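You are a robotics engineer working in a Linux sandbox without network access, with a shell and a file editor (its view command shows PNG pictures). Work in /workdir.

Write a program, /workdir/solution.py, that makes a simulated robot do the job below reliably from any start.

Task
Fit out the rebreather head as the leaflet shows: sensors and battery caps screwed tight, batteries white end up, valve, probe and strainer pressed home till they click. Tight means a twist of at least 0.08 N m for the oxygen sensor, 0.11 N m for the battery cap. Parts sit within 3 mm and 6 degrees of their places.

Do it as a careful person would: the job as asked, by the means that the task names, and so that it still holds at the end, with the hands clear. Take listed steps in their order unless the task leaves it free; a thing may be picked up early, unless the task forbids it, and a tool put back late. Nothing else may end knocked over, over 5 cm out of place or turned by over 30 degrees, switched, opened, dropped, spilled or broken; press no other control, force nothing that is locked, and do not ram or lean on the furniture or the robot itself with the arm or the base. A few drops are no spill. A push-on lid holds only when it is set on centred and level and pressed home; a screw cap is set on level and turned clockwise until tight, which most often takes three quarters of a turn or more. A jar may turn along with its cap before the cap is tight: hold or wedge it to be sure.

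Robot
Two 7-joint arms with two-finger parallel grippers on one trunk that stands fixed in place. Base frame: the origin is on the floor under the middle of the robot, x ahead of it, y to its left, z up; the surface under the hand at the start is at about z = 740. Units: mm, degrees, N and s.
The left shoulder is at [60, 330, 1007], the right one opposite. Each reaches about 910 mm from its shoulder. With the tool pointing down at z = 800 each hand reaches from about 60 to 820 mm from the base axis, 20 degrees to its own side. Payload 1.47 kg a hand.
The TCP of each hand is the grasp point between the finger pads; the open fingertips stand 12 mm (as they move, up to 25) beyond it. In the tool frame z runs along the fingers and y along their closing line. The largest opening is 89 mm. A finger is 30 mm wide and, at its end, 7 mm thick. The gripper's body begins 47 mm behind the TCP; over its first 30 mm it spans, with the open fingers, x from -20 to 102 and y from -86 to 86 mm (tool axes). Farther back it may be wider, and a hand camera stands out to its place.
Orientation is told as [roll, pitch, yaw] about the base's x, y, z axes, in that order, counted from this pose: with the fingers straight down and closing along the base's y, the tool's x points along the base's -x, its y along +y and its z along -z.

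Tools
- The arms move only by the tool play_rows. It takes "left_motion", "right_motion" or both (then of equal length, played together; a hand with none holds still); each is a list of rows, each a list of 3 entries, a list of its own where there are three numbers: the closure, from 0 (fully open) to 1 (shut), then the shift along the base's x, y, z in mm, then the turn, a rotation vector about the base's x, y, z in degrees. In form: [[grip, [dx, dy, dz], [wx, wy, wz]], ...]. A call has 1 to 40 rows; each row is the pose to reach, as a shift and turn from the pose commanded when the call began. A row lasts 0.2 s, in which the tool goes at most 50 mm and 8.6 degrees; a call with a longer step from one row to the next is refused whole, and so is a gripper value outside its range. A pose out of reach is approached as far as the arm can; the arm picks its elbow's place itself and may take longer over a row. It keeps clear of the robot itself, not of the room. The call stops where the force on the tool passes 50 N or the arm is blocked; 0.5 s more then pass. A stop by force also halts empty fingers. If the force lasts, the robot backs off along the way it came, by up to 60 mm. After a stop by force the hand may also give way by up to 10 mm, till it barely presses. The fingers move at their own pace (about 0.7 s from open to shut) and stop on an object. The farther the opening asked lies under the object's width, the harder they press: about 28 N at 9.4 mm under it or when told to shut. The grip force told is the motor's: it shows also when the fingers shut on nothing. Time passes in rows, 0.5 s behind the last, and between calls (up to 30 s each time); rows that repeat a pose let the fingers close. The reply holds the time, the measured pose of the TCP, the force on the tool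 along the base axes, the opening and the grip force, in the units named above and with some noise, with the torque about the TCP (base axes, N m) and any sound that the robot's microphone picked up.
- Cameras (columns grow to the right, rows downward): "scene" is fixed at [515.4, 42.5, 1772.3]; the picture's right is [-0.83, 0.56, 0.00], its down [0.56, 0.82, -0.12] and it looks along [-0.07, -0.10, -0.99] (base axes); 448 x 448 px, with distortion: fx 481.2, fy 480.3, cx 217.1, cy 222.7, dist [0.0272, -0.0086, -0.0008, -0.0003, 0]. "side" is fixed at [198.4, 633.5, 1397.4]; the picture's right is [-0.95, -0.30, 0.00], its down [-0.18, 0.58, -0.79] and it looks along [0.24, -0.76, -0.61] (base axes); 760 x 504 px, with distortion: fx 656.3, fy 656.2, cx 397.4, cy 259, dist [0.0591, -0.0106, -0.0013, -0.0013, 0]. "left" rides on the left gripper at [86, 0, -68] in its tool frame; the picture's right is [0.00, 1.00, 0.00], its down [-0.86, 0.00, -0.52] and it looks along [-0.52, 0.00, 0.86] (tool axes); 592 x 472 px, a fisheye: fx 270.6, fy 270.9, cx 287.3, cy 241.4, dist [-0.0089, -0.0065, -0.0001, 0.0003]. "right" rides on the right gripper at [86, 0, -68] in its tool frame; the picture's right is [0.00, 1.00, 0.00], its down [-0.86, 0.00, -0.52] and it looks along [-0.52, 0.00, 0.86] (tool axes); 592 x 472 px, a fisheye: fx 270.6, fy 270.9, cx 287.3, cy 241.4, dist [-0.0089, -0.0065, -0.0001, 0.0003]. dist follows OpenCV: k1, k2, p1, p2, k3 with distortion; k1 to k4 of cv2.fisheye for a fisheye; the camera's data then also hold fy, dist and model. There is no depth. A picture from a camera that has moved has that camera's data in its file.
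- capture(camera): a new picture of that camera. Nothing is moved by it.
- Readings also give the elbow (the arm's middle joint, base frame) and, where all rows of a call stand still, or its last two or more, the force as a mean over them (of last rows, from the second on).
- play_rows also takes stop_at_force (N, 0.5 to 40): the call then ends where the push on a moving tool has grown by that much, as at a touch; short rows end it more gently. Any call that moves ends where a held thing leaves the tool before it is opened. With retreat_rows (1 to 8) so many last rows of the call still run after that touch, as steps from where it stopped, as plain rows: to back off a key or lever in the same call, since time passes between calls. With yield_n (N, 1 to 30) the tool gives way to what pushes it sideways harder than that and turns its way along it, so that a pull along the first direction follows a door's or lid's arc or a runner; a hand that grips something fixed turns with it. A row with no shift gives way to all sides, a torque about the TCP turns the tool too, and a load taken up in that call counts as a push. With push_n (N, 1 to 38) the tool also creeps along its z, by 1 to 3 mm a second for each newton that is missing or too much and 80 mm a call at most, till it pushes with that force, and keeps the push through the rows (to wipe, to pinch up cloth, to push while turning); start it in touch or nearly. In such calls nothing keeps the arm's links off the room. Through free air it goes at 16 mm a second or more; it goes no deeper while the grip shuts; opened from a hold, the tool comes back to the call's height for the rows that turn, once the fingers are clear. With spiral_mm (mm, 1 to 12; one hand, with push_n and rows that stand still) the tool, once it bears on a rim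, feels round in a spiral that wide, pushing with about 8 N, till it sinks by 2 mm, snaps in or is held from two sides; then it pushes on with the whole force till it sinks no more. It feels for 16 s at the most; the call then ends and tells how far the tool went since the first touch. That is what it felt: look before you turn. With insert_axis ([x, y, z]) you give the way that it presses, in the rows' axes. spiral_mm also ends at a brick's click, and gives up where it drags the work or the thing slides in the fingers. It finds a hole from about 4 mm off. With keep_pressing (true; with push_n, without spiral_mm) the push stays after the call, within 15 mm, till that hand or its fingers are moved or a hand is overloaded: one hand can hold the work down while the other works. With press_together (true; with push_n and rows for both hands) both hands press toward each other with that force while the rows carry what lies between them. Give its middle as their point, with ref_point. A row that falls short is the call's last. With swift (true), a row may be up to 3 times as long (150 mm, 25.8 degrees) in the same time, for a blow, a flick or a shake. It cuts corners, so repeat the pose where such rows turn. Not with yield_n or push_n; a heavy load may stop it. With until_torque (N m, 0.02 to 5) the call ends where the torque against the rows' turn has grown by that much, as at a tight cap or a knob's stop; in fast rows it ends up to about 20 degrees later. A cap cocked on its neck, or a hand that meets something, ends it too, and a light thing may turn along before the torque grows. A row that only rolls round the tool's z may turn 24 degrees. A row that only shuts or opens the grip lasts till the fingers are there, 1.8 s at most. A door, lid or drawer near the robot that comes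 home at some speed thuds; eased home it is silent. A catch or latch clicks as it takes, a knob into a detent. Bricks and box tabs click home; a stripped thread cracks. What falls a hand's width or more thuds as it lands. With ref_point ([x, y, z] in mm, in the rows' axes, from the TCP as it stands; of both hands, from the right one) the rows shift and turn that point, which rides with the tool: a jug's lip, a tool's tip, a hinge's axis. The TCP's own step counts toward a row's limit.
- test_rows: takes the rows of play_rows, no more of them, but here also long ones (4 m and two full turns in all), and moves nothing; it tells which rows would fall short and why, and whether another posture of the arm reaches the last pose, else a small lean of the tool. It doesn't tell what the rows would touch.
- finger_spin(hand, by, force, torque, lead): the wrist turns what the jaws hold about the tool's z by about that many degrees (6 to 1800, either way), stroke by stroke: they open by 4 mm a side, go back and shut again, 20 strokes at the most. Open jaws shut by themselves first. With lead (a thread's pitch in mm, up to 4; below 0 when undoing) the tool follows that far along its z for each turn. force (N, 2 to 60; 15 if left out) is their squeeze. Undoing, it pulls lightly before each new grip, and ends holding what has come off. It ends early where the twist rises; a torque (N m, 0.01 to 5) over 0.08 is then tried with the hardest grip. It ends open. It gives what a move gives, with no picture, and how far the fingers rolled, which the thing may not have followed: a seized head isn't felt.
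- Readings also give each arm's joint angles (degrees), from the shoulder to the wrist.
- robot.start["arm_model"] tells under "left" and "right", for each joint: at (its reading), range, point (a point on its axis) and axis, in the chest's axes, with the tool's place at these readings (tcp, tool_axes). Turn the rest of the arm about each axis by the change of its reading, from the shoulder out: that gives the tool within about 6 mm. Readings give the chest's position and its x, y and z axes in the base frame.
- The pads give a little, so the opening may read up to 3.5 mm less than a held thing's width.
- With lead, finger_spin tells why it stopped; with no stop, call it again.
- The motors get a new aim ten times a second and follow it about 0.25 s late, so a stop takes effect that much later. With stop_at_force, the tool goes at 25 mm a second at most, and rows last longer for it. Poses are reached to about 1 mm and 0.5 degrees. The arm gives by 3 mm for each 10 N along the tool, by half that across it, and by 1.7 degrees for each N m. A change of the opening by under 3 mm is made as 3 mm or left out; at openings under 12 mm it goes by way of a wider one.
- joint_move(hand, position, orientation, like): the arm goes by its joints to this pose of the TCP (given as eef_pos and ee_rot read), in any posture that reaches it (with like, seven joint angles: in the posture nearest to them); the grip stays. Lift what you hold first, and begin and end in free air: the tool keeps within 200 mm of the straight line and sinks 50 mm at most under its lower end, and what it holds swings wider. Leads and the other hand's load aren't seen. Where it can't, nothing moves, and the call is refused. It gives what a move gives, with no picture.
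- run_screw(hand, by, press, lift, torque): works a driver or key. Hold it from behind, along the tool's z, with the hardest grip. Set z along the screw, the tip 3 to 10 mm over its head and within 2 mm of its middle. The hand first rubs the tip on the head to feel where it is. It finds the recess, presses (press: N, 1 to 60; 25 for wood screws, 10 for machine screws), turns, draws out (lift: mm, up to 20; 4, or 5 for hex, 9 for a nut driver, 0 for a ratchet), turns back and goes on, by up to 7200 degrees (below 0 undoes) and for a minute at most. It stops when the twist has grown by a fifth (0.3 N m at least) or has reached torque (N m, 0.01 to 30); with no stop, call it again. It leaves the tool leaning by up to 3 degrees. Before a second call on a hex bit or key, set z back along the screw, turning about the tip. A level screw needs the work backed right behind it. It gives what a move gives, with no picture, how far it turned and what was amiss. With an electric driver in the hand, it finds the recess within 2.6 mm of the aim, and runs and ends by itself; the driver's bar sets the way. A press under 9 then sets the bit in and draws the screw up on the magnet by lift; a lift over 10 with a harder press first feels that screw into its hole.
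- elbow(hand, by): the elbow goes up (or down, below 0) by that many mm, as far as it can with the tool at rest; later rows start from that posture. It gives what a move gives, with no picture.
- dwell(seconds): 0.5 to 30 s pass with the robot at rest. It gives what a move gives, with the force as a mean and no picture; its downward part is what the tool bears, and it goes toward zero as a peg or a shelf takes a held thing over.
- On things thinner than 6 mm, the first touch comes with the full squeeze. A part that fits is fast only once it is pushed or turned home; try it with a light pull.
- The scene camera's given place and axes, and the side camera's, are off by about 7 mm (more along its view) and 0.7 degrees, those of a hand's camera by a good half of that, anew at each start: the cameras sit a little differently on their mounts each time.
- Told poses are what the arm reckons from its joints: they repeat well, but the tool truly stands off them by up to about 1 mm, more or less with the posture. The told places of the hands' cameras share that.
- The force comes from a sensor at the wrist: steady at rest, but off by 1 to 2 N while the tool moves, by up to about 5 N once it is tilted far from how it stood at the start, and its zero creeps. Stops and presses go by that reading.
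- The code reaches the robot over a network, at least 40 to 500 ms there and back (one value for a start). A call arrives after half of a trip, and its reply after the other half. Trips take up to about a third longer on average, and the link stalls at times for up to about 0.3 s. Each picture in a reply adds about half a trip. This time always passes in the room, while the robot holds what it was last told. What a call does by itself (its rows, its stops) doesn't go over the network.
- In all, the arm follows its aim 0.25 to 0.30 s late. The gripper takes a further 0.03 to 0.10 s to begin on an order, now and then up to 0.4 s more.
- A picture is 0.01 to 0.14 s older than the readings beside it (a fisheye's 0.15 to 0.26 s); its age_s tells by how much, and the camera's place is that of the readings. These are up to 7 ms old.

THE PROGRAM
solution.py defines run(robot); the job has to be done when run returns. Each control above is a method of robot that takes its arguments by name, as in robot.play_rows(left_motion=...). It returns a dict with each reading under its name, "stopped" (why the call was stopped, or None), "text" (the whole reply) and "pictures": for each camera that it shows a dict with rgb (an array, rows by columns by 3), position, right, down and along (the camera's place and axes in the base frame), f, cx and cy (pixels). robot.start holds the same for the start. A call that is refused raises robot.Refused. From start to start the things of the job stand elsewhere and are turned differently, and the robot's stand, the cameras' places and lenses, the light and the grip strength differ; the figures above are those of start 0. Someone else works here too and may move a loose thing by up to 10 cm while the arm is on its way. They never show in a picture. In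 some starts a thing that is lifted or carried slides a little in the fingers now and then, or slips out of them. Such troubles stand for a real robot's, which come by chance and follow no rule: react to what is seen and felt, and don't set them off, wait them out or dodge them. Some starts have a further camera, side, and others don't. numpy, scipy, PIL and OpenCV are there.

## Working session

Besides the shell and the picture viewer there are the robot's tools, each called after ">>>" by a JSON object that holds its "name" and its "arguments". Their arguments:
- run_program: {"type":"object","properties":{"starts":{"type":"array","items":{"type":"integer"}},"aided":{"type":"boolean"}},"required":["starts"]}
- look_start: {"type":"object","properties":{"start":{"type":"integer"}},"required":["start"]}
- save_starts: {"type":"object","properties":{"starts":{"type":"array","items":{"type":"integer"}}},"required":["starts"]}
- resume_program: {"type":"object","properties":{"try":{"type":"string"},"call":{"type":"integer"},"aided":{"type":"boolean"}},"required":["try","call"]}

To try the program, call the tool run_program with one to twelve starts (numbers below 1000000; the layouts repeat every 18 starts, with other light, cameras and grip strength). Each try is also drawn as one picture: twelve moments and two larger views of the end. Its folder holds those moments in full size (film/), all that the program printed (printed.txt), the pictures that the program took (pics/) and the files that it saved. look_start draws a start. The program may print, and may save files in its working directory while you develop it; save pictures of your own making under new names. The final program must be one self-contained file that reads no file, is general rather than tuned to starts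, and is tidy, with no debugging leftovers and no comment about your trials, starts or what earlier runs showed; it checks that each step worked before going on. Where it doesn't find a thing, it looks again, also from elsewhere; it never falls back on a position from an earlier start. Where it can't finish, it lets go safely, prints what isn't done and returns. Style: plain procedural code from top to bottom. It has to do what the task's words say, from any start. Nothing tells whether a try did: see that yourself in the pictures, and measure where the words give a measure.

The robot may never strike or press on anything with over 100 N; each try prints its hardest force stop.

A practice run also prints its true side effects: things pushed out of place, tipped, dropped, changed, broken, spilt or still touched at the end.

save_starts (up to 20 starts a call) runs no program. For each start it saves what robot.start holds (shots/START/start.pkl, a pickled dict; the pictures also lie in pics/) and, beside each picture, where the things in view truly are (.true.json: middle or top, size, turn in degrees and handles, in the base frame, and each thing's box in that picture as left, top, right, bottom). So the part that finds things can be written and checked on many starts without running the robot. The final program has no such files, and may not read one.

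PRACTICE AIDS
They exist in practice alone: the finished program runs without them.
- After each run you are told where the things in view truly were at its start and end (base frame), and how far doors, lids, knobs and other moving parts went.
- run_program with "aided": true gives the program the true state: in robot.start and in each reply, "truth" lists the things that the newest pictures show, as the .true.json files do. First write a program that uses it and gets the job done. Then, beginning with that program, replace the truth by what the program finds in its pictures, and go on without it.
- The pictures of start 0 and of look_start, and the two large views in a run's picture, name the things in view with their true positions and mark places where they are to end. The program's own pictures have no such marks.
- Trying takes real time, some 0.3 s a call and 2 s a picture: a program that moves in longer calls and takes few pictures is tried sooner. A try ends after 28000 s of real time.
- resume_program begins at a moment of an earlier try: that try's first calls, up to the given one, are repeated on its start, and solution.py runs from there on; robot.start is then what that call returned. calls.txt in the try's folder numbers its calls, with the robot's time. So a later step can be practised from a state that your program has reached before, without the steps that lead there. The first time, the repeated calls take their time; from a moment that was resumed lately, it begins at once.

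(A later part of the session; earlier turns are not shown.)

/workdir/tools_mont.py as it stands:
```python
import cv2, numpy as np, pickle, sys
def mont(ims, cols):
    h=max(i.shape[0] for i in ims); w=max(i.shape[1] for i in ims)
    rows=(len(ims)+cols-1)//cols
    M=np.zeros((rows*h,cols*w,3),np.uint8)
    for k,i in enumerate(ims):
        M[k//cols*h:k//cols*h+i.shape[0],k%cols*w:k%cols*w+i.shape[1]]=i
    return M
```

View /workdir/v/m1.png

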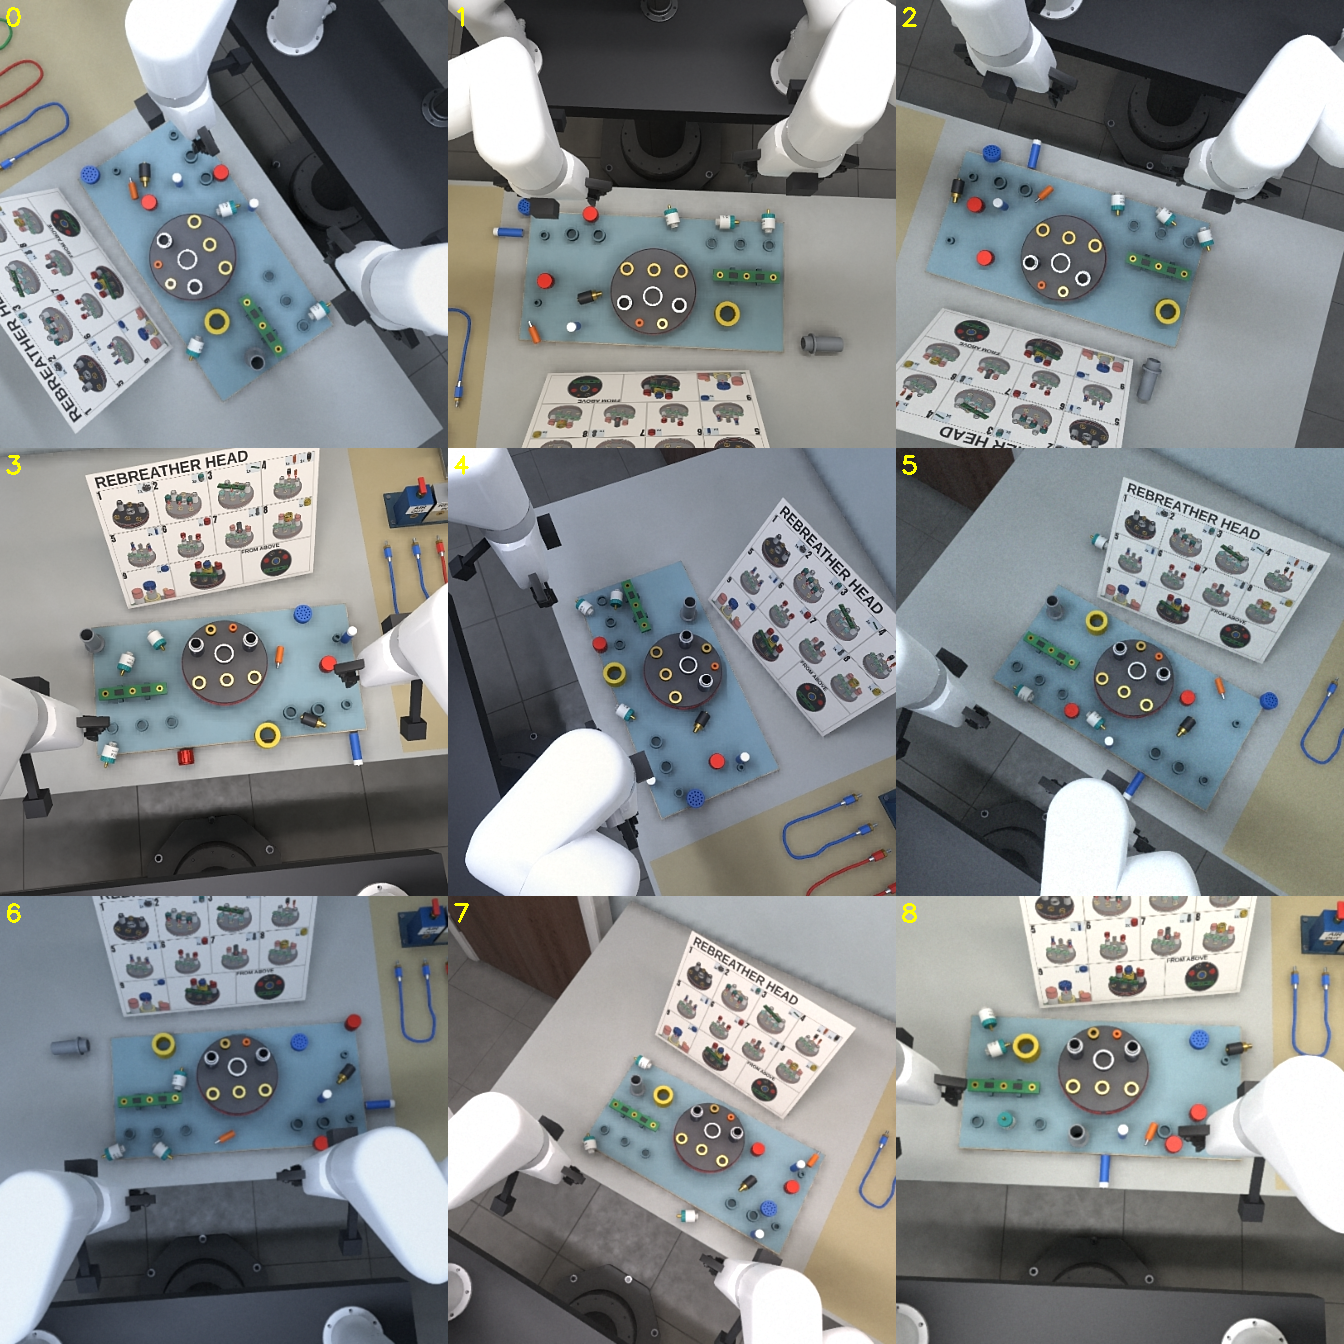

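View /workdir/v/side.png

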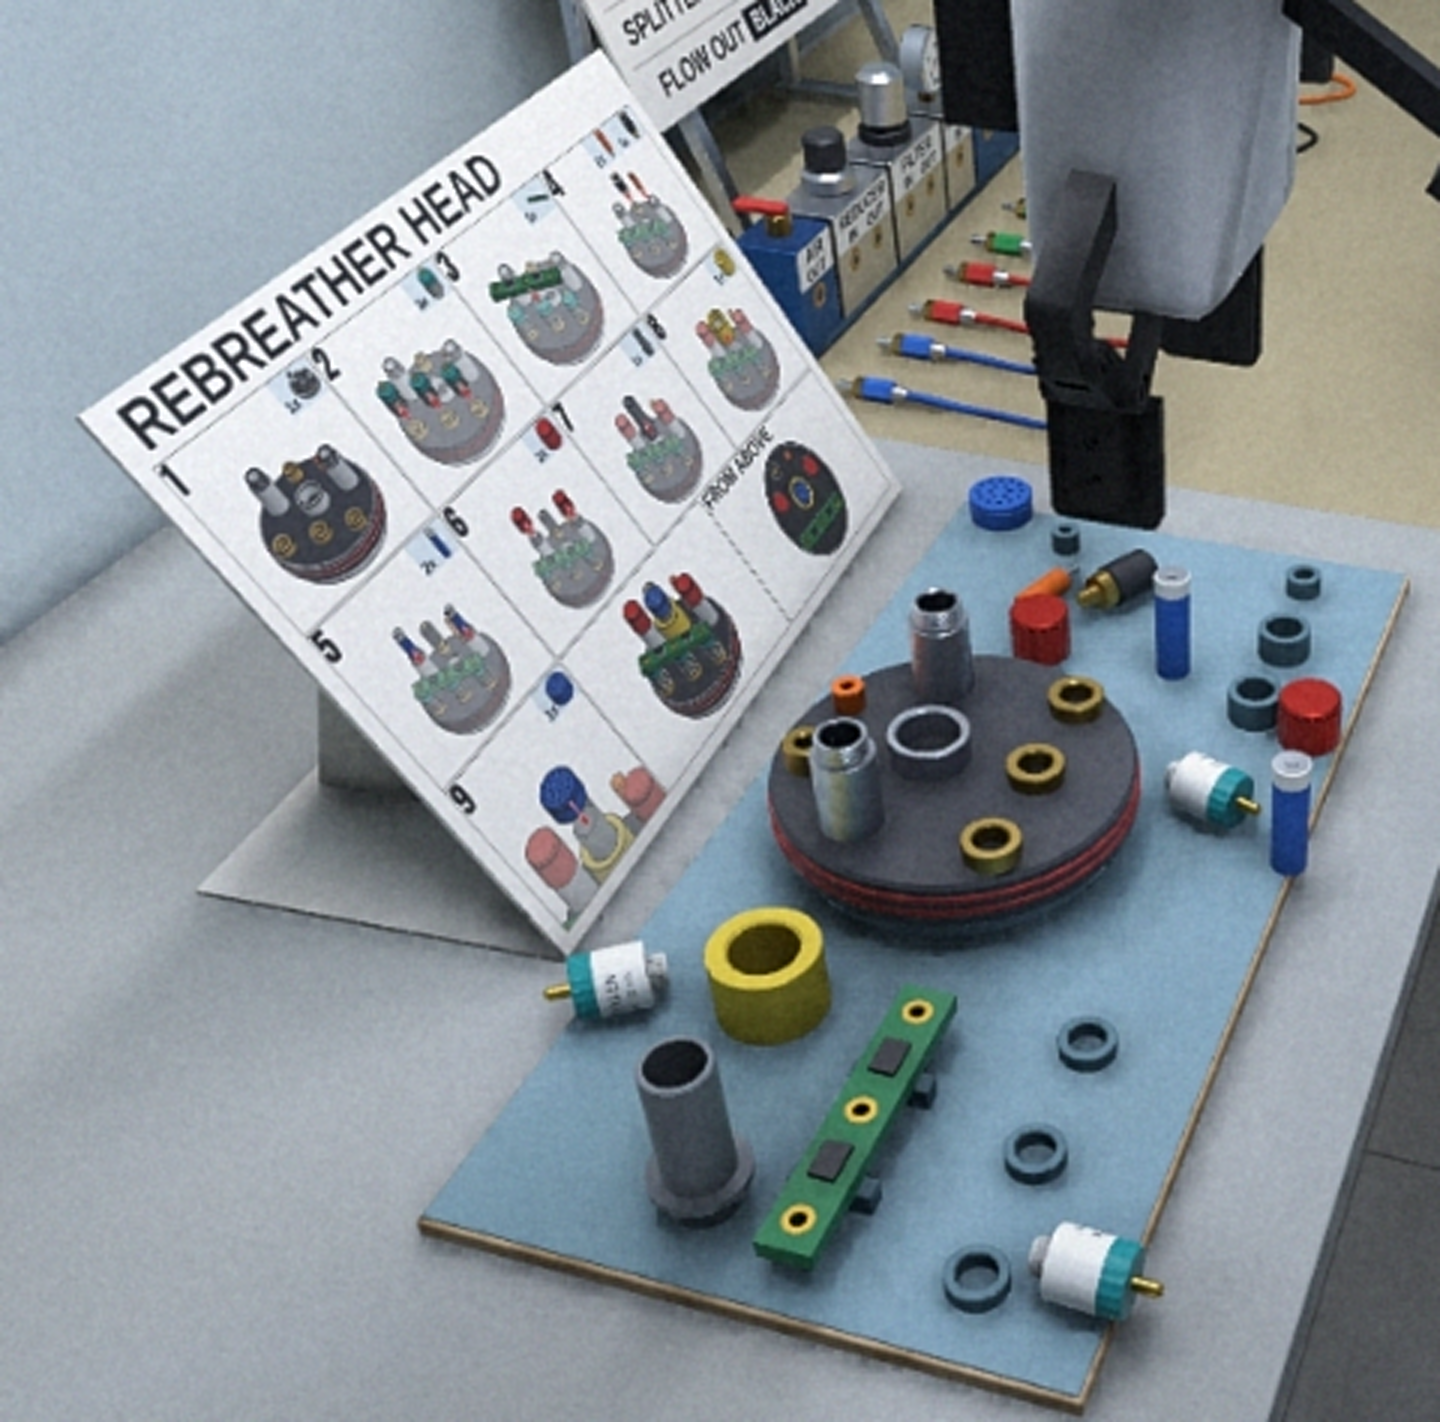

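View /workdir/v/m2.png

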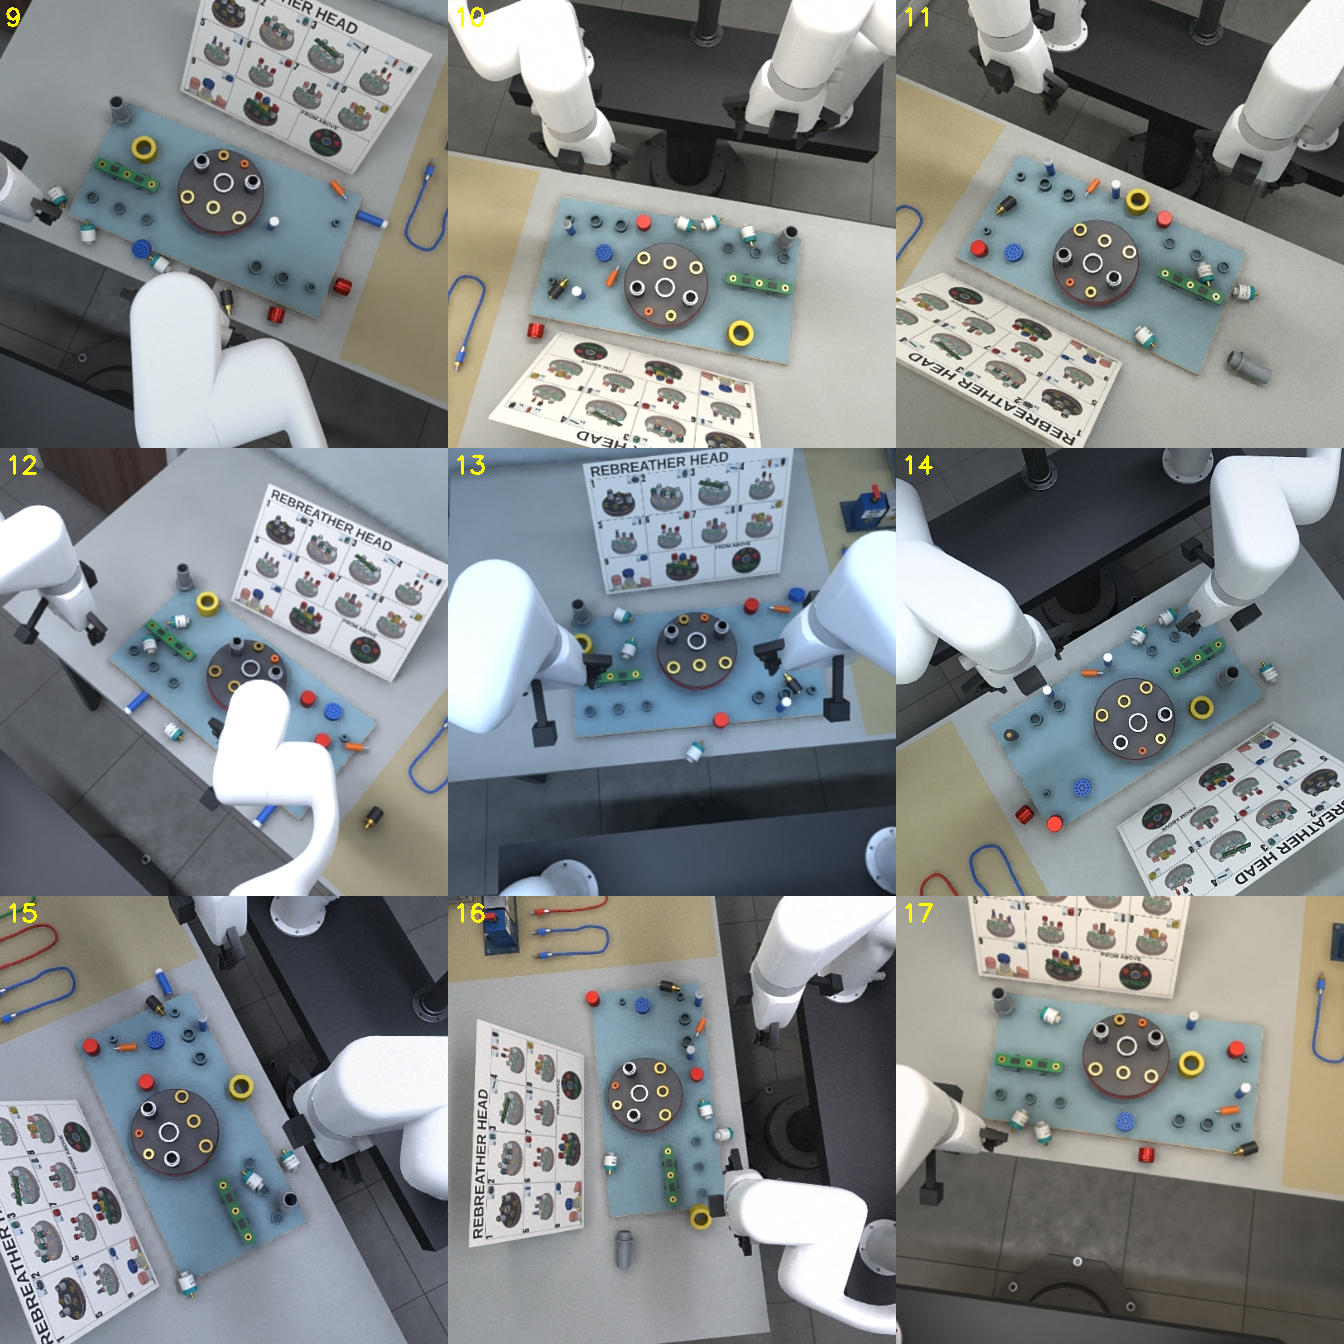

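```bash
cd /workdir; cat > tools_truth.py <<'E'
import json,glob
def truth(s):
    best={}
    out=[]
    for c in ['scene','side','left','right']:
        try: T=json.load(open(f'shots/{s}/pics/000_{c}.true.json'))['things']
        except: continue
        for t in T:
            k=(t['name'],tuple(t['centre']))
            if k not in best: best[k]=t
    return sorted(best.values(),key=lambda t:t['name'])
E
python3 -c "
from tools_truth import *
import collections
D=collections.defaultdict(list)
for s in range(18):
    for t in truth(s):
        D[t['name']].append((s,t))
for n,L in D.items():
    print(n,L[0][1]['size'],[k for k in L[0][1] if k not in('name','centre','size','yaw','tilt','foot_top_z','box')])
    print('   ','; '.join('%d:(%d,%d,%d) y%d t%d'%(s,*t['centre'],t['yaw'],t['tilt']) for s,t in L))
"
```

```text
battery [18.0, 18.0, 65.0] []
    0:(468,-179,783) y85 t0; 0:(368,-49,783) y29 t0; 1:(660,-139,783) y-142 t0; 1:(465,-304,749) y-1 t90; 2:(432,-263,749) y-85 t90; 2:(562,-289,783) y21 t0; 3:(611,-343,783) y129 t0; 3:(378,-329,749) y-90 t90; 4:(475,-180,783) y-141 t0; 4:(671,-209,783) y-124 t0; 5:(479,-109,783) y142 t0; 5:(431,-201,749) y87 t90; 6:(548,-443,749) y0 t90; 6:(568,-314,783) y54 t0; 7:(528,-236,783) y69 t0; 7:(721,-252,783) y-17 t0; 8:(382,-41,749) y-90 t90; 8:(456,-73,783) y-146 t0; 9:(704,-394,749) y0 t90; 9:(606,-203,783) y-123 t0; 10:(498,-212,783) y-169 t0; 10:(634,-156,783) y2 t0; 11:(418,-11,783) y-84 t0; 11:(430,-167,783) y113 t0; 12:(430,123,749) y-92 t90; 12:(429,-249,749) y-90 t90; 13:(387,-148,783) y-18 t0; 13:(502,-200,783) y-80 t0; 14:(390,-110,783) y-130 t0; 14:(382,-257,783) y168 t0; 15:(379,-167,783) y-6 t0; 15:(411,-302,749) y-1 t90; 16:(428,-302,783) y-10 t0; 16:(463,-169,783) y-83 t0; 17:(637,-322,783) y164 t0; 17:(771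,-205,783) y56 t0
battery cap [33.0, 33.0, 28.0] []
    0:(543,-176,765) y-81 t0; 0:(383,-145,765) y-54 t0; 1:(421,-124,765) y-145 t0; 1:(569,-209,765) y-73 t0; 2:(577,-344,765) y-77 t0; 2:(678,-289,765) y-147 t0; 3:(395,18,757) y92 t90; 3:(557,-295,765) y-69 t0; 4:(477,153,765) y-77 t0; 4:(620,-194,765) y-63 t0; 5:(497,-1,765) y-96 t0; 5:(656,-204,765) y-86 t0; 6:(735,-399,765) y-112 t0; 6:(468,-300,765) y55 t0; 7:(716,-151,765) y-84 t0; 7:(672,-264,765) y147 t0; 8:(503,-219,765) y-137 t0; 8:(438,-172,765) y-83 t0; 9:(441,-278,756) y-85 t90; 9:(546,-383,756) y-180 t90; 10:(451,-55,765) y3 t0; 10:(724,-231,757) y-86 t90; 11:(430,110,765) y33 t0; 11:(658,-215,765) y44 t0; 12:(682,-162,765) y-1 t0; 12:(624,-245,765) y-109 t0; 13:(630,-119,765) y-158 t0; 13:(370,-14,765) y-82 t0; 14:(626,-389,765) y153 t0; 14:(577,-436,756) y-168 t90; 15:(540,-103,765) y-161 t0; 15:(613,-225,765) y-42 t0; 16:(686,-336,765) y-143 t0; 16:(452,-118,765) y-100 t0; 17:(727,-303,765) y-48 t0; 17:(485,-148,757) y93 t90
centre tube [42.0, 42.0, 80.0] []
    0:(539,209,791) y-173 t0; 1:(673,375,758) y-178 t96; 2:(819,112,758) y-92 t96; 3:(651,189,791) y81 t0; 4:(699,149,791) y-91 t0; 5:(675,160,791) y90 t0; 6:(726,237,758) y160 t96; 7:(706,195,791) y134 t0; 8:(445,12,791) y-152 t0; 9:(707,181,791) y125 t0; 10:(433,258,791) y-78 t0; 11:(638,380,758) y158 t96; 12:(725,245,791) y-74 t0; 13:(641,269,791) y179 t0; 14:(560,93,791) y-179 t0; 15:(390,241,791) y-89 t0; 16:(665,273,758) y167 t96; 17:(757,187,791) y-107 t0
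oxygen sensor [29.0, 29.0, 52.0] []
    0:(412,-73,766) y74 t90; 0:(630,127,766) y125 t90; 0:(374,206,765) y92 t91; 1:(418,261,765) y-94 t91; 1:(424,173,766) y2 t90; 1:(417,52,765) y-78 t91; 2:(506,146,765) y119 t91; 2:(485,53,766) y-23 t90; 2:(487,-55,766) y-73 t90; 3:(600,127,766) y67 t90; 3:(644,57,766) y-59 t90; 3:(415,171,765) y74 t91; 4:(476,-21,766) y36 t90; 4:(552,248,766) y-25 t90; 4:(473,261,765) y29 t90; 5:(891,175,755) y178 t90; 5:(475,115,766) y0 t90; 5:(506,-60,766) y169 t90; 6:(480,151,765) y23 t91; 6:(474,43,766) y-40 t90; 6:(635,-3,766) y-104 t90; 7:(780,224,766) y0 t90; 7:(521,225,765) y-52 t89; 7:(486,-75,755) y-150 t90; 8:(679,209,765) y110 t89; 8:(470,153,778) y-90 t0; 8:(620,183,766) y-156 t90; 9:(492,230,755) y144 t90; 9:(447,-19,755) y168 t90; 9:(450,141,760) y165 t68; 10:(422,95,765) y-7 t90; 10:(437,39,765) y-42 t90; 10:(437,181,765) y-140 t90; 11:(505,236,766) y-52 t89; 11:(675,177,766) y-22 t90; 11:(501,326,755) y19 t94; 12:(435,10,754) y-179 t90; 12:(553,196,765) y-35 t90; 12:(637,186,766) y49 t90; 13:(634,177,766) y-30 t90; 13:(554,168,766) y66 t90; 13:(313,45,754) y49 t89; 14:(374,64,766) y1 t90; 14:(375,-16,766) y28 t90; 14:(600,187,754) y87 t90; 15:(635,302,765) y1 t91; 15:(433,173,766) y-67 t94; 15:(343,170,755) y-173 t90; 16:(679,74,766) y-9 t90; 16:(441,-35,766) y10 t90; 16:(401,31,759) y159 t118; 17:(499,64,759) y156 t116; 17:(750,93,766) y-20 t90; 17:(517,118,765) y73 t91
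rebreather head [176.0, 176.0, 92.0] []
    0:(530,-30,797) y-90 t0; 1:(580,20,797) y-90 t0; 2:(630,-130,797) y-90 t0; 3:(580,-80,797) y-90 t0; 4:(630,20,797) y-90 t0; 5:(630,-80,797) y-90 t0; 6:(630,-130,797) y-90 t0; 7:(680,-30,797) y-90 t0; 8:(580,-30,797) y-90 t0; 9:(630,-80,797) y-90 t0; 10:(580,20,797) y-90 t0; 11:(580,20,797) y-90 t0; 12:(630,-30,797) y-90 t0; 13:(530,20,797) y-90 t0; 14:(530,-130,797) y-90 t0; 15:(530,20,797) y-90 t0; 16:(580,-80,797) y-90 t0; 17:(680,-80,797) y-90 t0
rebreather head leaflet [420.0, 193.0, 265.0] []
    0:(776,-103,873) y-87 t0; 14:(798,-73,873) y-89 t0
rebreather job board [560.0, 280.0, 29.0] []
    0:(505,-30,754) y-90 t0; 1:(555,20,754) y-90 t0; 2:(605,-130,754) y-90 t0; 3:(555,-80,754) y-90 t0; 4:(605,20,754) y-90 t0; 5:(605,-80,754) y-90 t0; 6:(605,-130,754) y-90 t0; 7:(655,-30,754) y-90 t0; 8:(555,-30,754) y-90 t0; 9:(605,-80,754) y-90 t0; 10:(555,20,754) y-90 t0; 11:(555,20,754) y-90 t0; 12:(605,-30,754) y-90 t0; 13:(505,20,754) y-90 t0; 14:(505,-130,754) y-90 t0; 15:(505,20,754) y-90 t0; 16:(555,-80,754) y-90 t0; 17:(655,-80,754) y-90 t0
sensor contact bar [140.0, 24.0, 12.0] []
    0:(490,165,769) y-90 t0; 1:(540,215,769) y-90 t0; 2:(590,65,769) y-90 t0; 3:(540,115,769) y-90 t0; 4:(590,215,769) y-90 t0; 5:(590,115,769) y-90 t0; 6:(590,65,769) y-90 t0; 7:(640,165,769) y-90 t0; 8:(540,165,769) y-90 t0; 9:(590,115,769) y-90 t0; 10:(540,215,769) y-90 t0; 11:(540,215,769) y-90 t0; 12:(590,165,769) y-90 t0; 13:(490,215,769) y-90 t0; 14:(490,65,769) y-90 t0; 15:(490,215,769) y-90 t0; 16:(540,115,769) y-90 t0; 17:(640,115,769) y-90 t0
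solenoid valve [25.0, 25.0, 53.0] []
    0:(519,-232,764) y-31 t90; 1:(597,-114,763) y18 t90; 2:(559,-393,764) y-82 t90; 3:(442,-248,764) y-26 t90; 4:(622,-103,764) y126 t90; 5:(598,-232,764) y81 t90; 6:(618,-370,764) y-134 t90; 7:(626,-167,763) y69 t90; 8:(642,-300,763) y-167 t90; 9:(428,-178,753) y-58 t90; 10:(628,-205,763) y135 t90; 11:(549,-215,764) y71 t90; 12:(566,-420,753) y-89 t90; 13:(439,-181,764) y116 t90; 14:(420,-373,778) y90 t0; 15:(450,-251,763) y10 t91; 16:(494,-348,764) y71 t90; 17:(522,-342,763) y23 t91
strainer cap [38.0, 38.0, 17.0] []
    0:(615,-298,759) y79 t0; 1:(407,-268,754) y126 t19; 2:(459,-350,757) y-32 t32; 3:(675,-260,759) y153 t0; 4:(548,-247,759) y73 t0; 5:(750,-363,754) y-127 t20; 6:(700,-276,759) y-55 t0; 7:(599,-239,759) y70 t0; 8:(657,-221,759) y93 t0; 9:(459,25,757) y69 t33; 10:(534,-128,759) y63 t0; 11:(633,-148,759) y111 t0; 12:(697,-221,759) y171 t0; 13:(653,-232,757) y35 t29; 14:(595,-303,759) y-180 t0; 15:(484,-183,759) y123 t0; 16:(566,-308,759) y55 t0; 17:(547,-97,759) y-113 t0
temperature probe [15.0, 15.0, 49.0] []
    0:(556,-224,759) y-19 t90; 1:(675,-228,758) y-62 t90; 2:(513,-215,758) y60 t90; 3:(584,-197,758) y75 t90; 4:(409,-150,748) y-172 t90; 5:(717,-258,758) y-45 t90; 6:(496,-92,758) y25 t90; 7:(768,-285,759) y79 t90; 8:(457,-127,758) y-112 t90; 9:(734,-307,758) y-29 t90; 10:(580,-97,758) y92 t90; 11:(428,-67,758) y80 t90; 12:(666,-307,758) y34 t90; 13:(620,-185,759) y-14 t90; 14:(393,-152,759) y-32 t90; 15:(549,-197,758) y70 t90; 16:(430,-236,759) y-28 t90; 17:(599,-298,758) y15 t90
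water trap sleeve [50.0, 50.0, 36.0] []
    0:(562,106,769) y156 t0; 1:(620,175,769) y90 t0; 2:(674,108,769) y75 t0; 3:(421,-150,769) y-152 t0; 4:(484,70,769) y-75 t0; 5:(701,62,769) y136 t0; 6:(710,27,769) y173 t0; 7:(720,125,769) y90 t0; 8:(620,125,769) y90 t0; 9:(653,103,769) y-176 t0; 10:(652,189,769) y-132 t0; 11:(419,42,769) y-174 t0; 12:(716,162,769) y-102 t0; 13:(566,275,769) y115 t0; 14:(588,7,769) y-175 t0; 15:(368,-6,769) y-111 t0; 16:(481,217,765) y64 t17; 17:(681,-214,769) y153 t0Traceback (most recent call last):
  File "<string>", line 9, in <module>
    print(n,L[0][1]['size'],[k for k in L[0][1] if k not in('name','centre','size','yaw','tilt','foot_top_z','box')])
            ~~~~~~~^^^^^^^^
KeyError: 'size'
```

```bash
cd /workdir; python3 -c "
from tools_truth import *
for s in range(18):
    for t in truth(s):
        if 'size' not in t or t['name'] not in ('battery','battery cap','centre tube','oxygen sensor','rebreather head','rebreather head leaflet','rebreather job board','sensor contact bar','solenoid valve','strainer cap','temperature probe','water trap sleeve'): print(s,t)
" | head -30; python3 -c "
import pickle,numpy as np
for s in range(18):
    S=pickle.load(open(f'/workdir/shots/{s}/start.pkl','rb'))
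    print(s,S['left_joint angles'],S['right_joint angles'],S['left_ee_rot'],S['right_ee_rot'],[ (c,p['rgb'].shape[:2],p['f'],p['cx'],p['cy']) for c,p in S['pictures'].items() if c in('scene','right')])
"
```

```text
3 {'name': 'blue hose', 'centre': [703.0, -505.0, 744.0], 'corners': [[648.0, -477.0, 743.0], [642.0, -528.0, 743.0], [783.0, -537.0, 747.0], [783.0, -473.0, 747.0]], 'top_z': 747.0, 'box': [389, 111, 430, 166]}
0 [60.9, -25.9, -22.4, 115.9, -9.6, 88.3, -139.1] [82.0, -28.6, -47.3, 116.4, -20.8, 84.3, -139.4] [0.1, 0.0, 0.0] [0.0, -0.1, 0.0] [('scene', (448, 448), 481.2, 217.1, 222.7), ('right', (472, 592), 270.6, 287.3, 241.4)]
1 [68.6, -28.9, -37.7, 115.4, -17.2, 88.3, -145.0] [47.9, -8.6, -18.3, 111.3, -2.7, 76.8, -149.5] [0.0, 0.0, 0.0] [0.0, 0.0, -0.1] [('scene', (448, 448), 493.9, 217.1, 222.7), ('right', (472, 592), 270.6, 287.3, 241.4)]
2 [28.9, -2.7, 3.0, 106.9, 0.1, 75.8, -148.1] [77.8, -36.6, -43.3, 118.7, -24.1, 89.8, -139.3] [0.0, 0.0, 0.1] [0.0, 0.1, 0.1] [('scene', (448, 448), 474.4, 217.1, 222.7), ('right', (472, 592), 270.6, 287.3, 241.4)]
3 [39.4, -15.4, -14.0, 116.4, -3.7, 78.6, -153.4] [69.2, -23.5, -56.1, 118.9, -20.0, 75.7, -159.6] [0.0, 0.0, 0.0] [0.0, 0.1, 0.2] [('scene', (448, 448), 473.5, 217.1, 222.7), ('right', (472, 592), 270.6, 287.3, 241.4)]
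4 [38.7, -18.1, -14.7, 119.4, -4.7, 78.1, -154.4] [83.3, -27.2, -48.7, 117.3, -20.3, 81.9, -139.1] [0.0, 0.0, 0.0] [0.0, -0.1, 0.0] [('scene', (448, 448), 425.5, 217.1, 222.7), ('right', (472, 592), 270.6, 287.3, 241.4)]
5 [52.0, -19.1, -14.4, 118.8, -4.9, 79.7, -140.8] [63.3, -31.4, -24.8, 120.8, -12.7, 88.2, -137.8] [0.1, -0.1, 0.1] [-0.1, 0.0, 0.0] [('scene', (448, 448), 480.8, 217.1, 222.7), ('right', (472, 592), 270.6, 287.3, 241.4)]
6 [38.8, -15.8, -2.4, 110.1, -0.6, 85.7, -143.4] [76.8, -38.4, -42.6, 119.9, -24.9, 90.4, -139.1] [0.0, 0.0, 0.1] [0.0, 0.0, 0.0] [('scene', (448, 448), 486.1, 217.1, 222.7), ('right', (472, 592), 270.6, 287.3, 241.4)]
7 [38.9, -18.2, -15.3, 123.0, -4.8, 74.7, -154.3] [79.5, -32.6, -48.6, 126.8, -24.4, 77.3, -138.4] [0.0, 0.0, 0.0] [0.0, 0.0, 0.0] [('scene', (448, 448), 407.1, 217.1, 222.7), ('right', (472, 592), 270.6, 287.3, 241.4)]
8 [74.5, -21.9, -51.4, 119.9, -17.4, 74.9, -150.1] [77.7, -36.6, -45.7, 125.2, -25.6, 82.8, -138.3] [-0.1, 0.1, 0.0] [-0.1, -0.2, -0.1] [('scene', (448, 448), 503.1, 217.1, 222.7), ('right', (472, 592), 270.6, 287.3, 241.4)]
9 [39.6, -14.9, -14.2, 119.7, -3.8, 74.8, -153.1] [58.8, -23.2, -20.7, 116.6, -8.0, 85.4, -139.4] [0.0, 0.0, 0.0] [0.0, 0.1, -0.2] [('scene', (448, 448), 505.7, 217.1, 222.7), ('right', (472, 592), 270.6, 287.3, 241.4)]
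10 [61.4, -27.3, -23.5, 120.8, -10.6, 84.5, -138.6] [83.4, -18.2, -51.1, 120.1, -14.8, 72.1, -141.7] [0.0, 0.0, 0.1] [0.0, 0.0, 0.1] [('scene', (448, 448), 460.9, 217.1, 222.7), ('right', (472, 592), 270.6, 287.3, 241.4)]
11 [38.4, -20.2, -15.8, 124.4, -5.6, 75.2, -155.0] [81.8, -26.9, -49.0, 121.3, -20.4, 77.9, -139.5] [0.0, 0.0, 0.0] [0.0, 0.0, 0.0] [('scene', (448, 448), 471.5, 217.1, 222.7), ('right', (472, 592), 270.6, 287.3, 241.4)]
12 [38.4, -20.0, -15.4, 122.6, -5.6, 76.8, -154.9] [79.8, -33.1, -46.7, 122.1, -23.7, 82.7, -138.6] [0.2, 0.0, -0.1] [0.0, -0.1, 0.0] [('scene', (448, 448), 610.6, 217.1, 222.7), ('right', (472, 592), 270.6, 287.3, 241.4)]
13 [59.5, -34.9, -32.0, 117.9, -17.7, 92.6, -148.5] [46.8, -16.0, -9.1, 109.0, -2.5, 86.7, -141.7] [0.0, 0.0, -0.1] [0.0, 0.0, 0.0] [('scene', (448, 448), 479.0, 217.1, 222.7), ('right', (472, 592), 270.6, 287.3, 241.4)]
14 [28.4, 0.4, 5.6, 106.8, -0.1, 72.8, -145.9] [75.4, -41.4, -41.1, 120.4, -25.8, 92.9, -139.2] [0.0, -0.1, 0.1] [0.0, 0.0, 0.1] [('scene', (448, 448), 460.6, 217.1, 222.7), ('right', (472, 592), 270.6, 287.3, 241.4)]
15 [53.0, -27.9, -17.5, 121.0, -8.1, 85.8, -141.9] [63.0, -28.4, -24.1, 116.9, -11.2, 89.4, -138.3] [0.0, 0.0, 0.0] [0.0, 0.0, 0.0] [('scene', (448, 448), 495.2, 217.1, 222.7), ('right', (472, 592), 270.6, 287.3, 241.4)]
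16 [39.2, -14.4, -14.1, 124.5, -3.8, 69.5, -153.3] [59.0, -25.2, -21.2, 119.1, -8.9, 84.5, -139.4] [0.1, 0.0, 0.0] [0.1, -0.1, 0.0] [('scene', (448, 448), 435.8, 217.1, 222.7), ('right', (472, 592), 270.6, 287.3, 241.4)]
17 [40.1, -11.9, -13.2, 118.6, -2.9, 73.0, -152.0] [-15.1, 8.4, -29.2, 99.3, 4.3, 73.4, 134.7] [0.0, -0.1, 0.1] [0.0, 0.0, 0.0] [('scene', (448, 448), 567.2, 217.1, 222.7), ('right', (472, 592), 270.6, 287.3, 241.4)]
```

>>> {"name": "look_start", "arguments": {"start": 9}}

```text
time: 0.0
left_eef_pos: [431.0, 168.7, 1041.3]
left_ee_rot: [0.0, 0.0, 0.0]
left_contact_force: [0.0, 0.0, 0.0]
left_ft_torque: [0.0, 0.0, 0.0]
left_gripper_width: 88.7
left_finger_force: 0.0
left_joint angles: [39.6, -14.9, -14.2, 119.7, -3.8, 74.8, -153.1]
left_elbow: [47.8, 357.0, 1302.9]
right_eef_pos: [369.0, -133.8, 1097.3]
right_ee_rot: [0.0, 0.1, -0.2]
right_contact_force: [0.0, 0.0, 0.0]
right_ft_torque: [0.0, 0.0, 0.0]
right_gripper_width: 88.7
right_finger_force: 0.1
right_joint angles: [58.8, -23.2, -20.7, 116.6, -8.0, 85.4, -139.4]
right_elbow: [39.0, -400.1, 1296.1]
chest position: [0.0, 0.0, 1007.0]
chest axes: [[1.0, 0.0004, 0.0], [-0.0004, 1.0, 0.0], [0.0, 0.0, 1.0]]
pictures: runs/002_start9/pics/000_scene.png, runs/002_start9/pics/000_right.png, runs/002_start9/pics/000_left.png, runs/002_start9/pics/000_side.png
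```

View /workdir/runs/002_start9/pics/000_side.png

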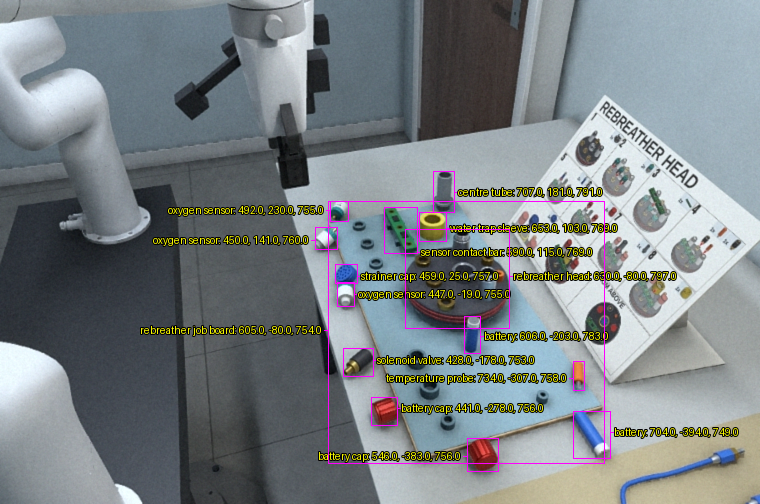

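```bash
cd /workdir; python3 -c "
from tools_mont import *
ims=[]
for s in [3,8,9,14]:
    S=pickle.load(open(f'shots/{s}/start.pkl','rb'))
    im=S['pictures']['side']['rgb'][:,:,::-1].copy()
    cv2.putText(im,str(s),(5,25),0,0.8,(0,255,255),2)
    ims.append(im)
cv2.imwrite('v/m3.png',mont(ims,2))
"
```

```text
(no output)
```

View /workdir/v/m3.png

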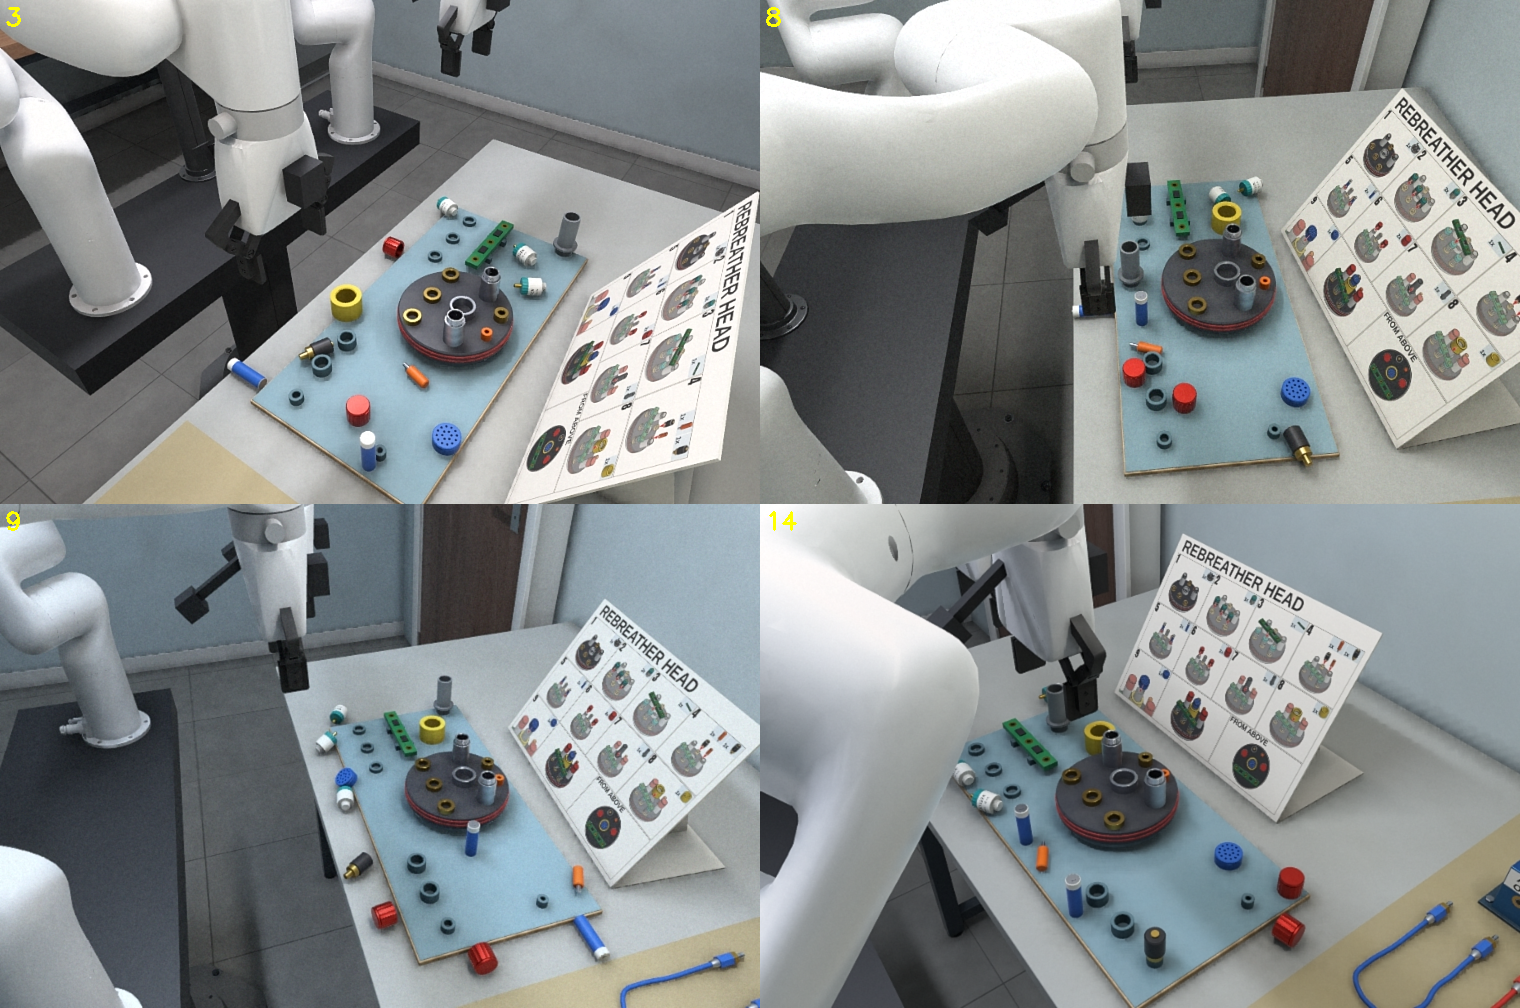

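```bash
cd /workdir; cat > solution.py <<'E'
import numpy as np, pickle, time, os
from scipy.spatial.transform import Rotation as Rot
R0=np.diag([-1.,1.,-1.])
def Rof(rpy): return Rot.from_euler('xyz',rpy,degrees=True).as_matrix()@R0
def run(robot):
    st={'r':robot.start}
    print(os.getcwd(), os.listdir('.'), [a for a in dir(robot) if not a.startswith('__')])
    def move(h,p,R,g=0,**kw):
        r=st['r']; p0=np.array(r[h+'_eef_pos']); Ra=Rof(r[h+'_ee_rot'])
        d=np.array(p)-p0; w=Rot.from_matrix(R@Ra.T).as_rotvec(degrees=True)
        n=int(max(np.linalg.norm(d)/35,np.linalg.norm(w)/7))+1
        rows=[[g,list(d*(i+1)/n),list(w*(i+1)/n)] for i in range(n)]
        t=time.time()
        st['r']=r=robot.play_rows(**{h+'_motion':rows},**kw)
        print(h,np.round(p),r[h+'_eef_pos'],r[h+'_ee_rot'],r['stopped'],list(r.get('pictures',{})),r['time'],round(time.time()-t,2))
        return r
    pics=[]
    def cap(c):
        t=time.time()
        r=robot.capture(camera=c); pics.append(r['pictures'][c]); print('cap',round(time.time()-t,2), list(r))
    r=move('left',[400,350,1050],Rof([0,0,0])); print(r['text'])
    n=np.array([-0.81,0,0.59])
    R=Rof([0,-30,0])
    for (u,y) in [(0.70,30),(0.70,-60),(0.70,-150),(0.70,-240),(0.42,-240),(0.42,-150),(0.42,-60),(0.42,30)]:
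        f=np.array([680+192*u,y,740+265*u])
        c=f+165*n
        move('right',c-R@np.array([86,0,-68]),R); cap('right')
    move('right',[560,-30,960],Rof([0,0,0])); cap('right')
    move('right',[600,-30,900],Rof([0,0,0])); cap('right')
    move('right',[520,-30,880],Rof([0,0,0])); cap('right')
    move('right',[520,-200,880],Rof([0,0,0])); cap('right')
    move('right',[560,-200,840],Rof([0,0,0])); cap('right')
    move('right',[450,-200,840],Rof([0,0,0])); cap('right')
    move('right',[450,-300,1000],Rof([0,0,0]))
    move('left',[450,180,1000],Rof([0,0,0]))
    move('left',[450,180,850],Rof([0,0,0])); cap('left')
    move('left',[540,180,870],Rof([0,0,0])); cap('left')
    move('left',[540,180,1000],Rof([0,0,0])); 
    pickle.dump(pics,open('pics.pkl','wb'))
E
```

```text
(no output)
```

>>> {"name": "run_program", "arguments": {"starts": [0]}}

```text
start 0: the program ran to its end; ended at 36 s after 36 calls; force stops 0; side effects: none; picture: runs/003_start0/film.png
truly, at the start (base frame, mm): sensor contact bar middle [490.0, 165.0, 769.0], turned -90.0 degrees; battery middle [468.0, -179.0, 783.0], turned 85.0 degrees; battery middle [368.0, -49.0, 783.0], turned 29.0 degrees; centre tube middle [539.0, 209.0, 791.0], turned -173.0 degrees; water trap sleeve middle [562.0, 106.0, 769.0], turned 156.0 degrees; oxygen sensor middle [412.0, -73.0, 766.0], turned 74.0 degrees; oxygen sensor middle [630.0, 127.0, 766.0], turned 125.0 degrees; oxygen sensor middle [374.0, 206.0, 765.0], turned 92.0 degrees; battery cap middle [543.0, -176.0, 765.0], turned -81.0 degrees; battery cap middle [383.0, -145.0, 765.0], turned -54.0 degrees; solenoid valve middle [519.0, -232.0, 764.0], turned -31.0 degrees; temperature probe middle [556.0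, -224.0, 759.0], turned -19.0 degrees; strainer cap middle [615.0, -298.0, 759.0], turned 79.0 degrees; rebreather head middle [530.0, -30.0, 797.0], turned -90.0 degrees; rebreather job board middle [505.0, -30.0, 754.0], turned -90.0 degrees; rebreather head leaflet middle [776.0, -103.0, 873.0], turned -87.0 degrees
truly, at the end (base frame, mm): sensor contact bar middle [490.0, 165.0, 769.0], turned -90.0 degrees; battery middle [468.0, -179.0, 783.0], turned 85.0 degrees; battery middle [368.0, -49.0, 783.0], turned 29.0 degrees; centre tube middle [539.0, 209.0, 791.0], turned -173.0 degrees; water trap sleeve middle [562.0, 106.0, 769.0], turned 156.0 degrees; oxygen sensor middle [412.0, -73.0, 766.0], turned 74.0 degrees; oxygen sensor middle [630.0, 127.0, 766.0], turned 125.0 degrees; oxygen sensor middle [374.0, 206.0, 765.0], turned 92.0 degrees; battery cap middle [543.0, -176.0, 765.0], turned -81.0 degrees; battery cap middle [383.0, -145.0, 765.0], turned -54.0 degrees; solenoid valve middle [519.0, -232.0, 764.0], turned -31.0 degrees; temperature probe middle [556.0, -224.0, 759.0], turned -19.0 degrees; strainer cap middle [615.0, -298.0, 759.0], turned 79.0 degrees; rebreather head middle [530.0, -30.0, 797.0], turned -90.0 degrees; rebreather job board middle [505.0, -30.0, 754.0], turned -90.0 degrees; blue hose middle [652.0, -455.0, 744.0]
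joints allow a turn about the tool's z of: [70.0, -360.0]
chest position: [-0.2, -0.2, 1007.2]
chest axes: [[1.0, 0.0, 0.0], [0.0, 1.0, 0.0], [0.0, 0.0, 1.0]]
right [ 789.   30. 1007.] [773.4, 19.2, 1008.8] [0.0, -28.8, -0.1] None [] 5.5 6.21
cap 1.89 ['stopped', 'text', 'taken', 'pictures']
right [ 789.  -60. 1007.] [788.8, -59.9, 1007.6] [-0.2, -30.0, 0.0] None [] 7.0 2.38
cap 1.41 ['stopped', 'text', 'taken', 'pictures']
right [ 789. -150. 1007.] [789.1, -148.1, 1007.0] [0.2, -30.3, -0.1] None [] 9.1 3.05
cap 1.45 ['stopped', 'text', 'taken', 'pictures']
right [ 789. -240. 1007.] [789.7, -240.6, 1007.4] [0.3, -29.8, 0.0] None [] 11.1 2.96
cap 1.88 ['stopped', 'text', 'taken', 'pictures']
right [ 735. -240.  933.] [734.9, -240.4, 932.6] [-0.2, -30.1, 0.0] None [] 12.5 1.91
cap 1.5 ['stopped', 'text', 'taken', 'pictures']
right [ 735. -150.  933.] [736.3, -151.3, 933.2] [-0.1, -30.1, 0.0] None [] 14.6 2.91
cap 1.48 ['stopped', 'text', 'taken', 'pictures']
right [735. -60. 933.] [734.2, -59.9, 932.8] [0.3, -29.6, 0.0] None [] 16.0 1.85
cap 1.35 ['stopped', 'text', 'taken', 'pictures']
right [735.  30. 933.] [735.9, 30.3, 932.2] [0.0, -30.0, 0.1] None [] 17.4 1.99
cap 1.77 ['stopped', 'text', 'taken', 'pictures']
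right [560 -30 960] [560.6, -29.8, 959.3] [-0.2, -0.2, 0.0] None [] 20.1 3.6
cap 1.55 ['stopped', 'text', 'taken', 'pictures']
right [600 -30 900] [600.0, -29.7, 902.5] [0.1, 0.2, 0.0] None [] 22.1 2.68
cap 1.54 ['stopped', 'text', 'taken', 'pictures']
right [520 -30 880] [519.6, -30.4, 878.8] [-0.2, -0.1, -0.1] None [] 23.5 2.26
cap 2.0 ['stopped', 'text', 'taken', 'pictures']
right [ 520 -200  880] [519.9, -200.3, 880.0] [0.0, 0.0, -0.1] None [] 25.3 2.65
cap 1.45 ['stopped', 'text', 'taken', 'pictures']
right [ 560 -200  840] [560.3, -199.4, 840.1] [0.0, 0.0, -0.1] None [] 26.6 1.77
cap 1.46 ['stopped', 'text', 'taken', 'pictures']
right [ 450 -200  840] [449.9, -200.1, 839.8] [0.0, -0.2, 0.3] None [] 28.0 1.96
cap 1.37 ['stopped', 'text', 'taken', 'pictures']
right [ 450 -300 1000] [450.3, -300.1, 999.9] [0.1, 0.3, -0.2] None [] 29.9 2.33
left [ 450  180 1000] [450.8, 179.7, 1000.5] [0.2, 0.1, 0.1] None [] 31.7 2.79
left [450 180 850] [450.2, 181.1, 849.4] [0.0, 0.0, 0.0] None [] 33.3 2.03
cap 1.39 ['stopped', 'text', 'taken', 'pictures']
left [540 180 870] [539.7, 178.4, 870.4] [-0.1, 0.0, -0.1] None [] 34.5 1.63
cap 1.37 ['stopped', 'text', 'taken', 'pictures']
left [ 540  180 1000] [539.5, 180.7, 1000.1] [-0.1, -0.2, -0.1] None [] 36.0 1.89
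```

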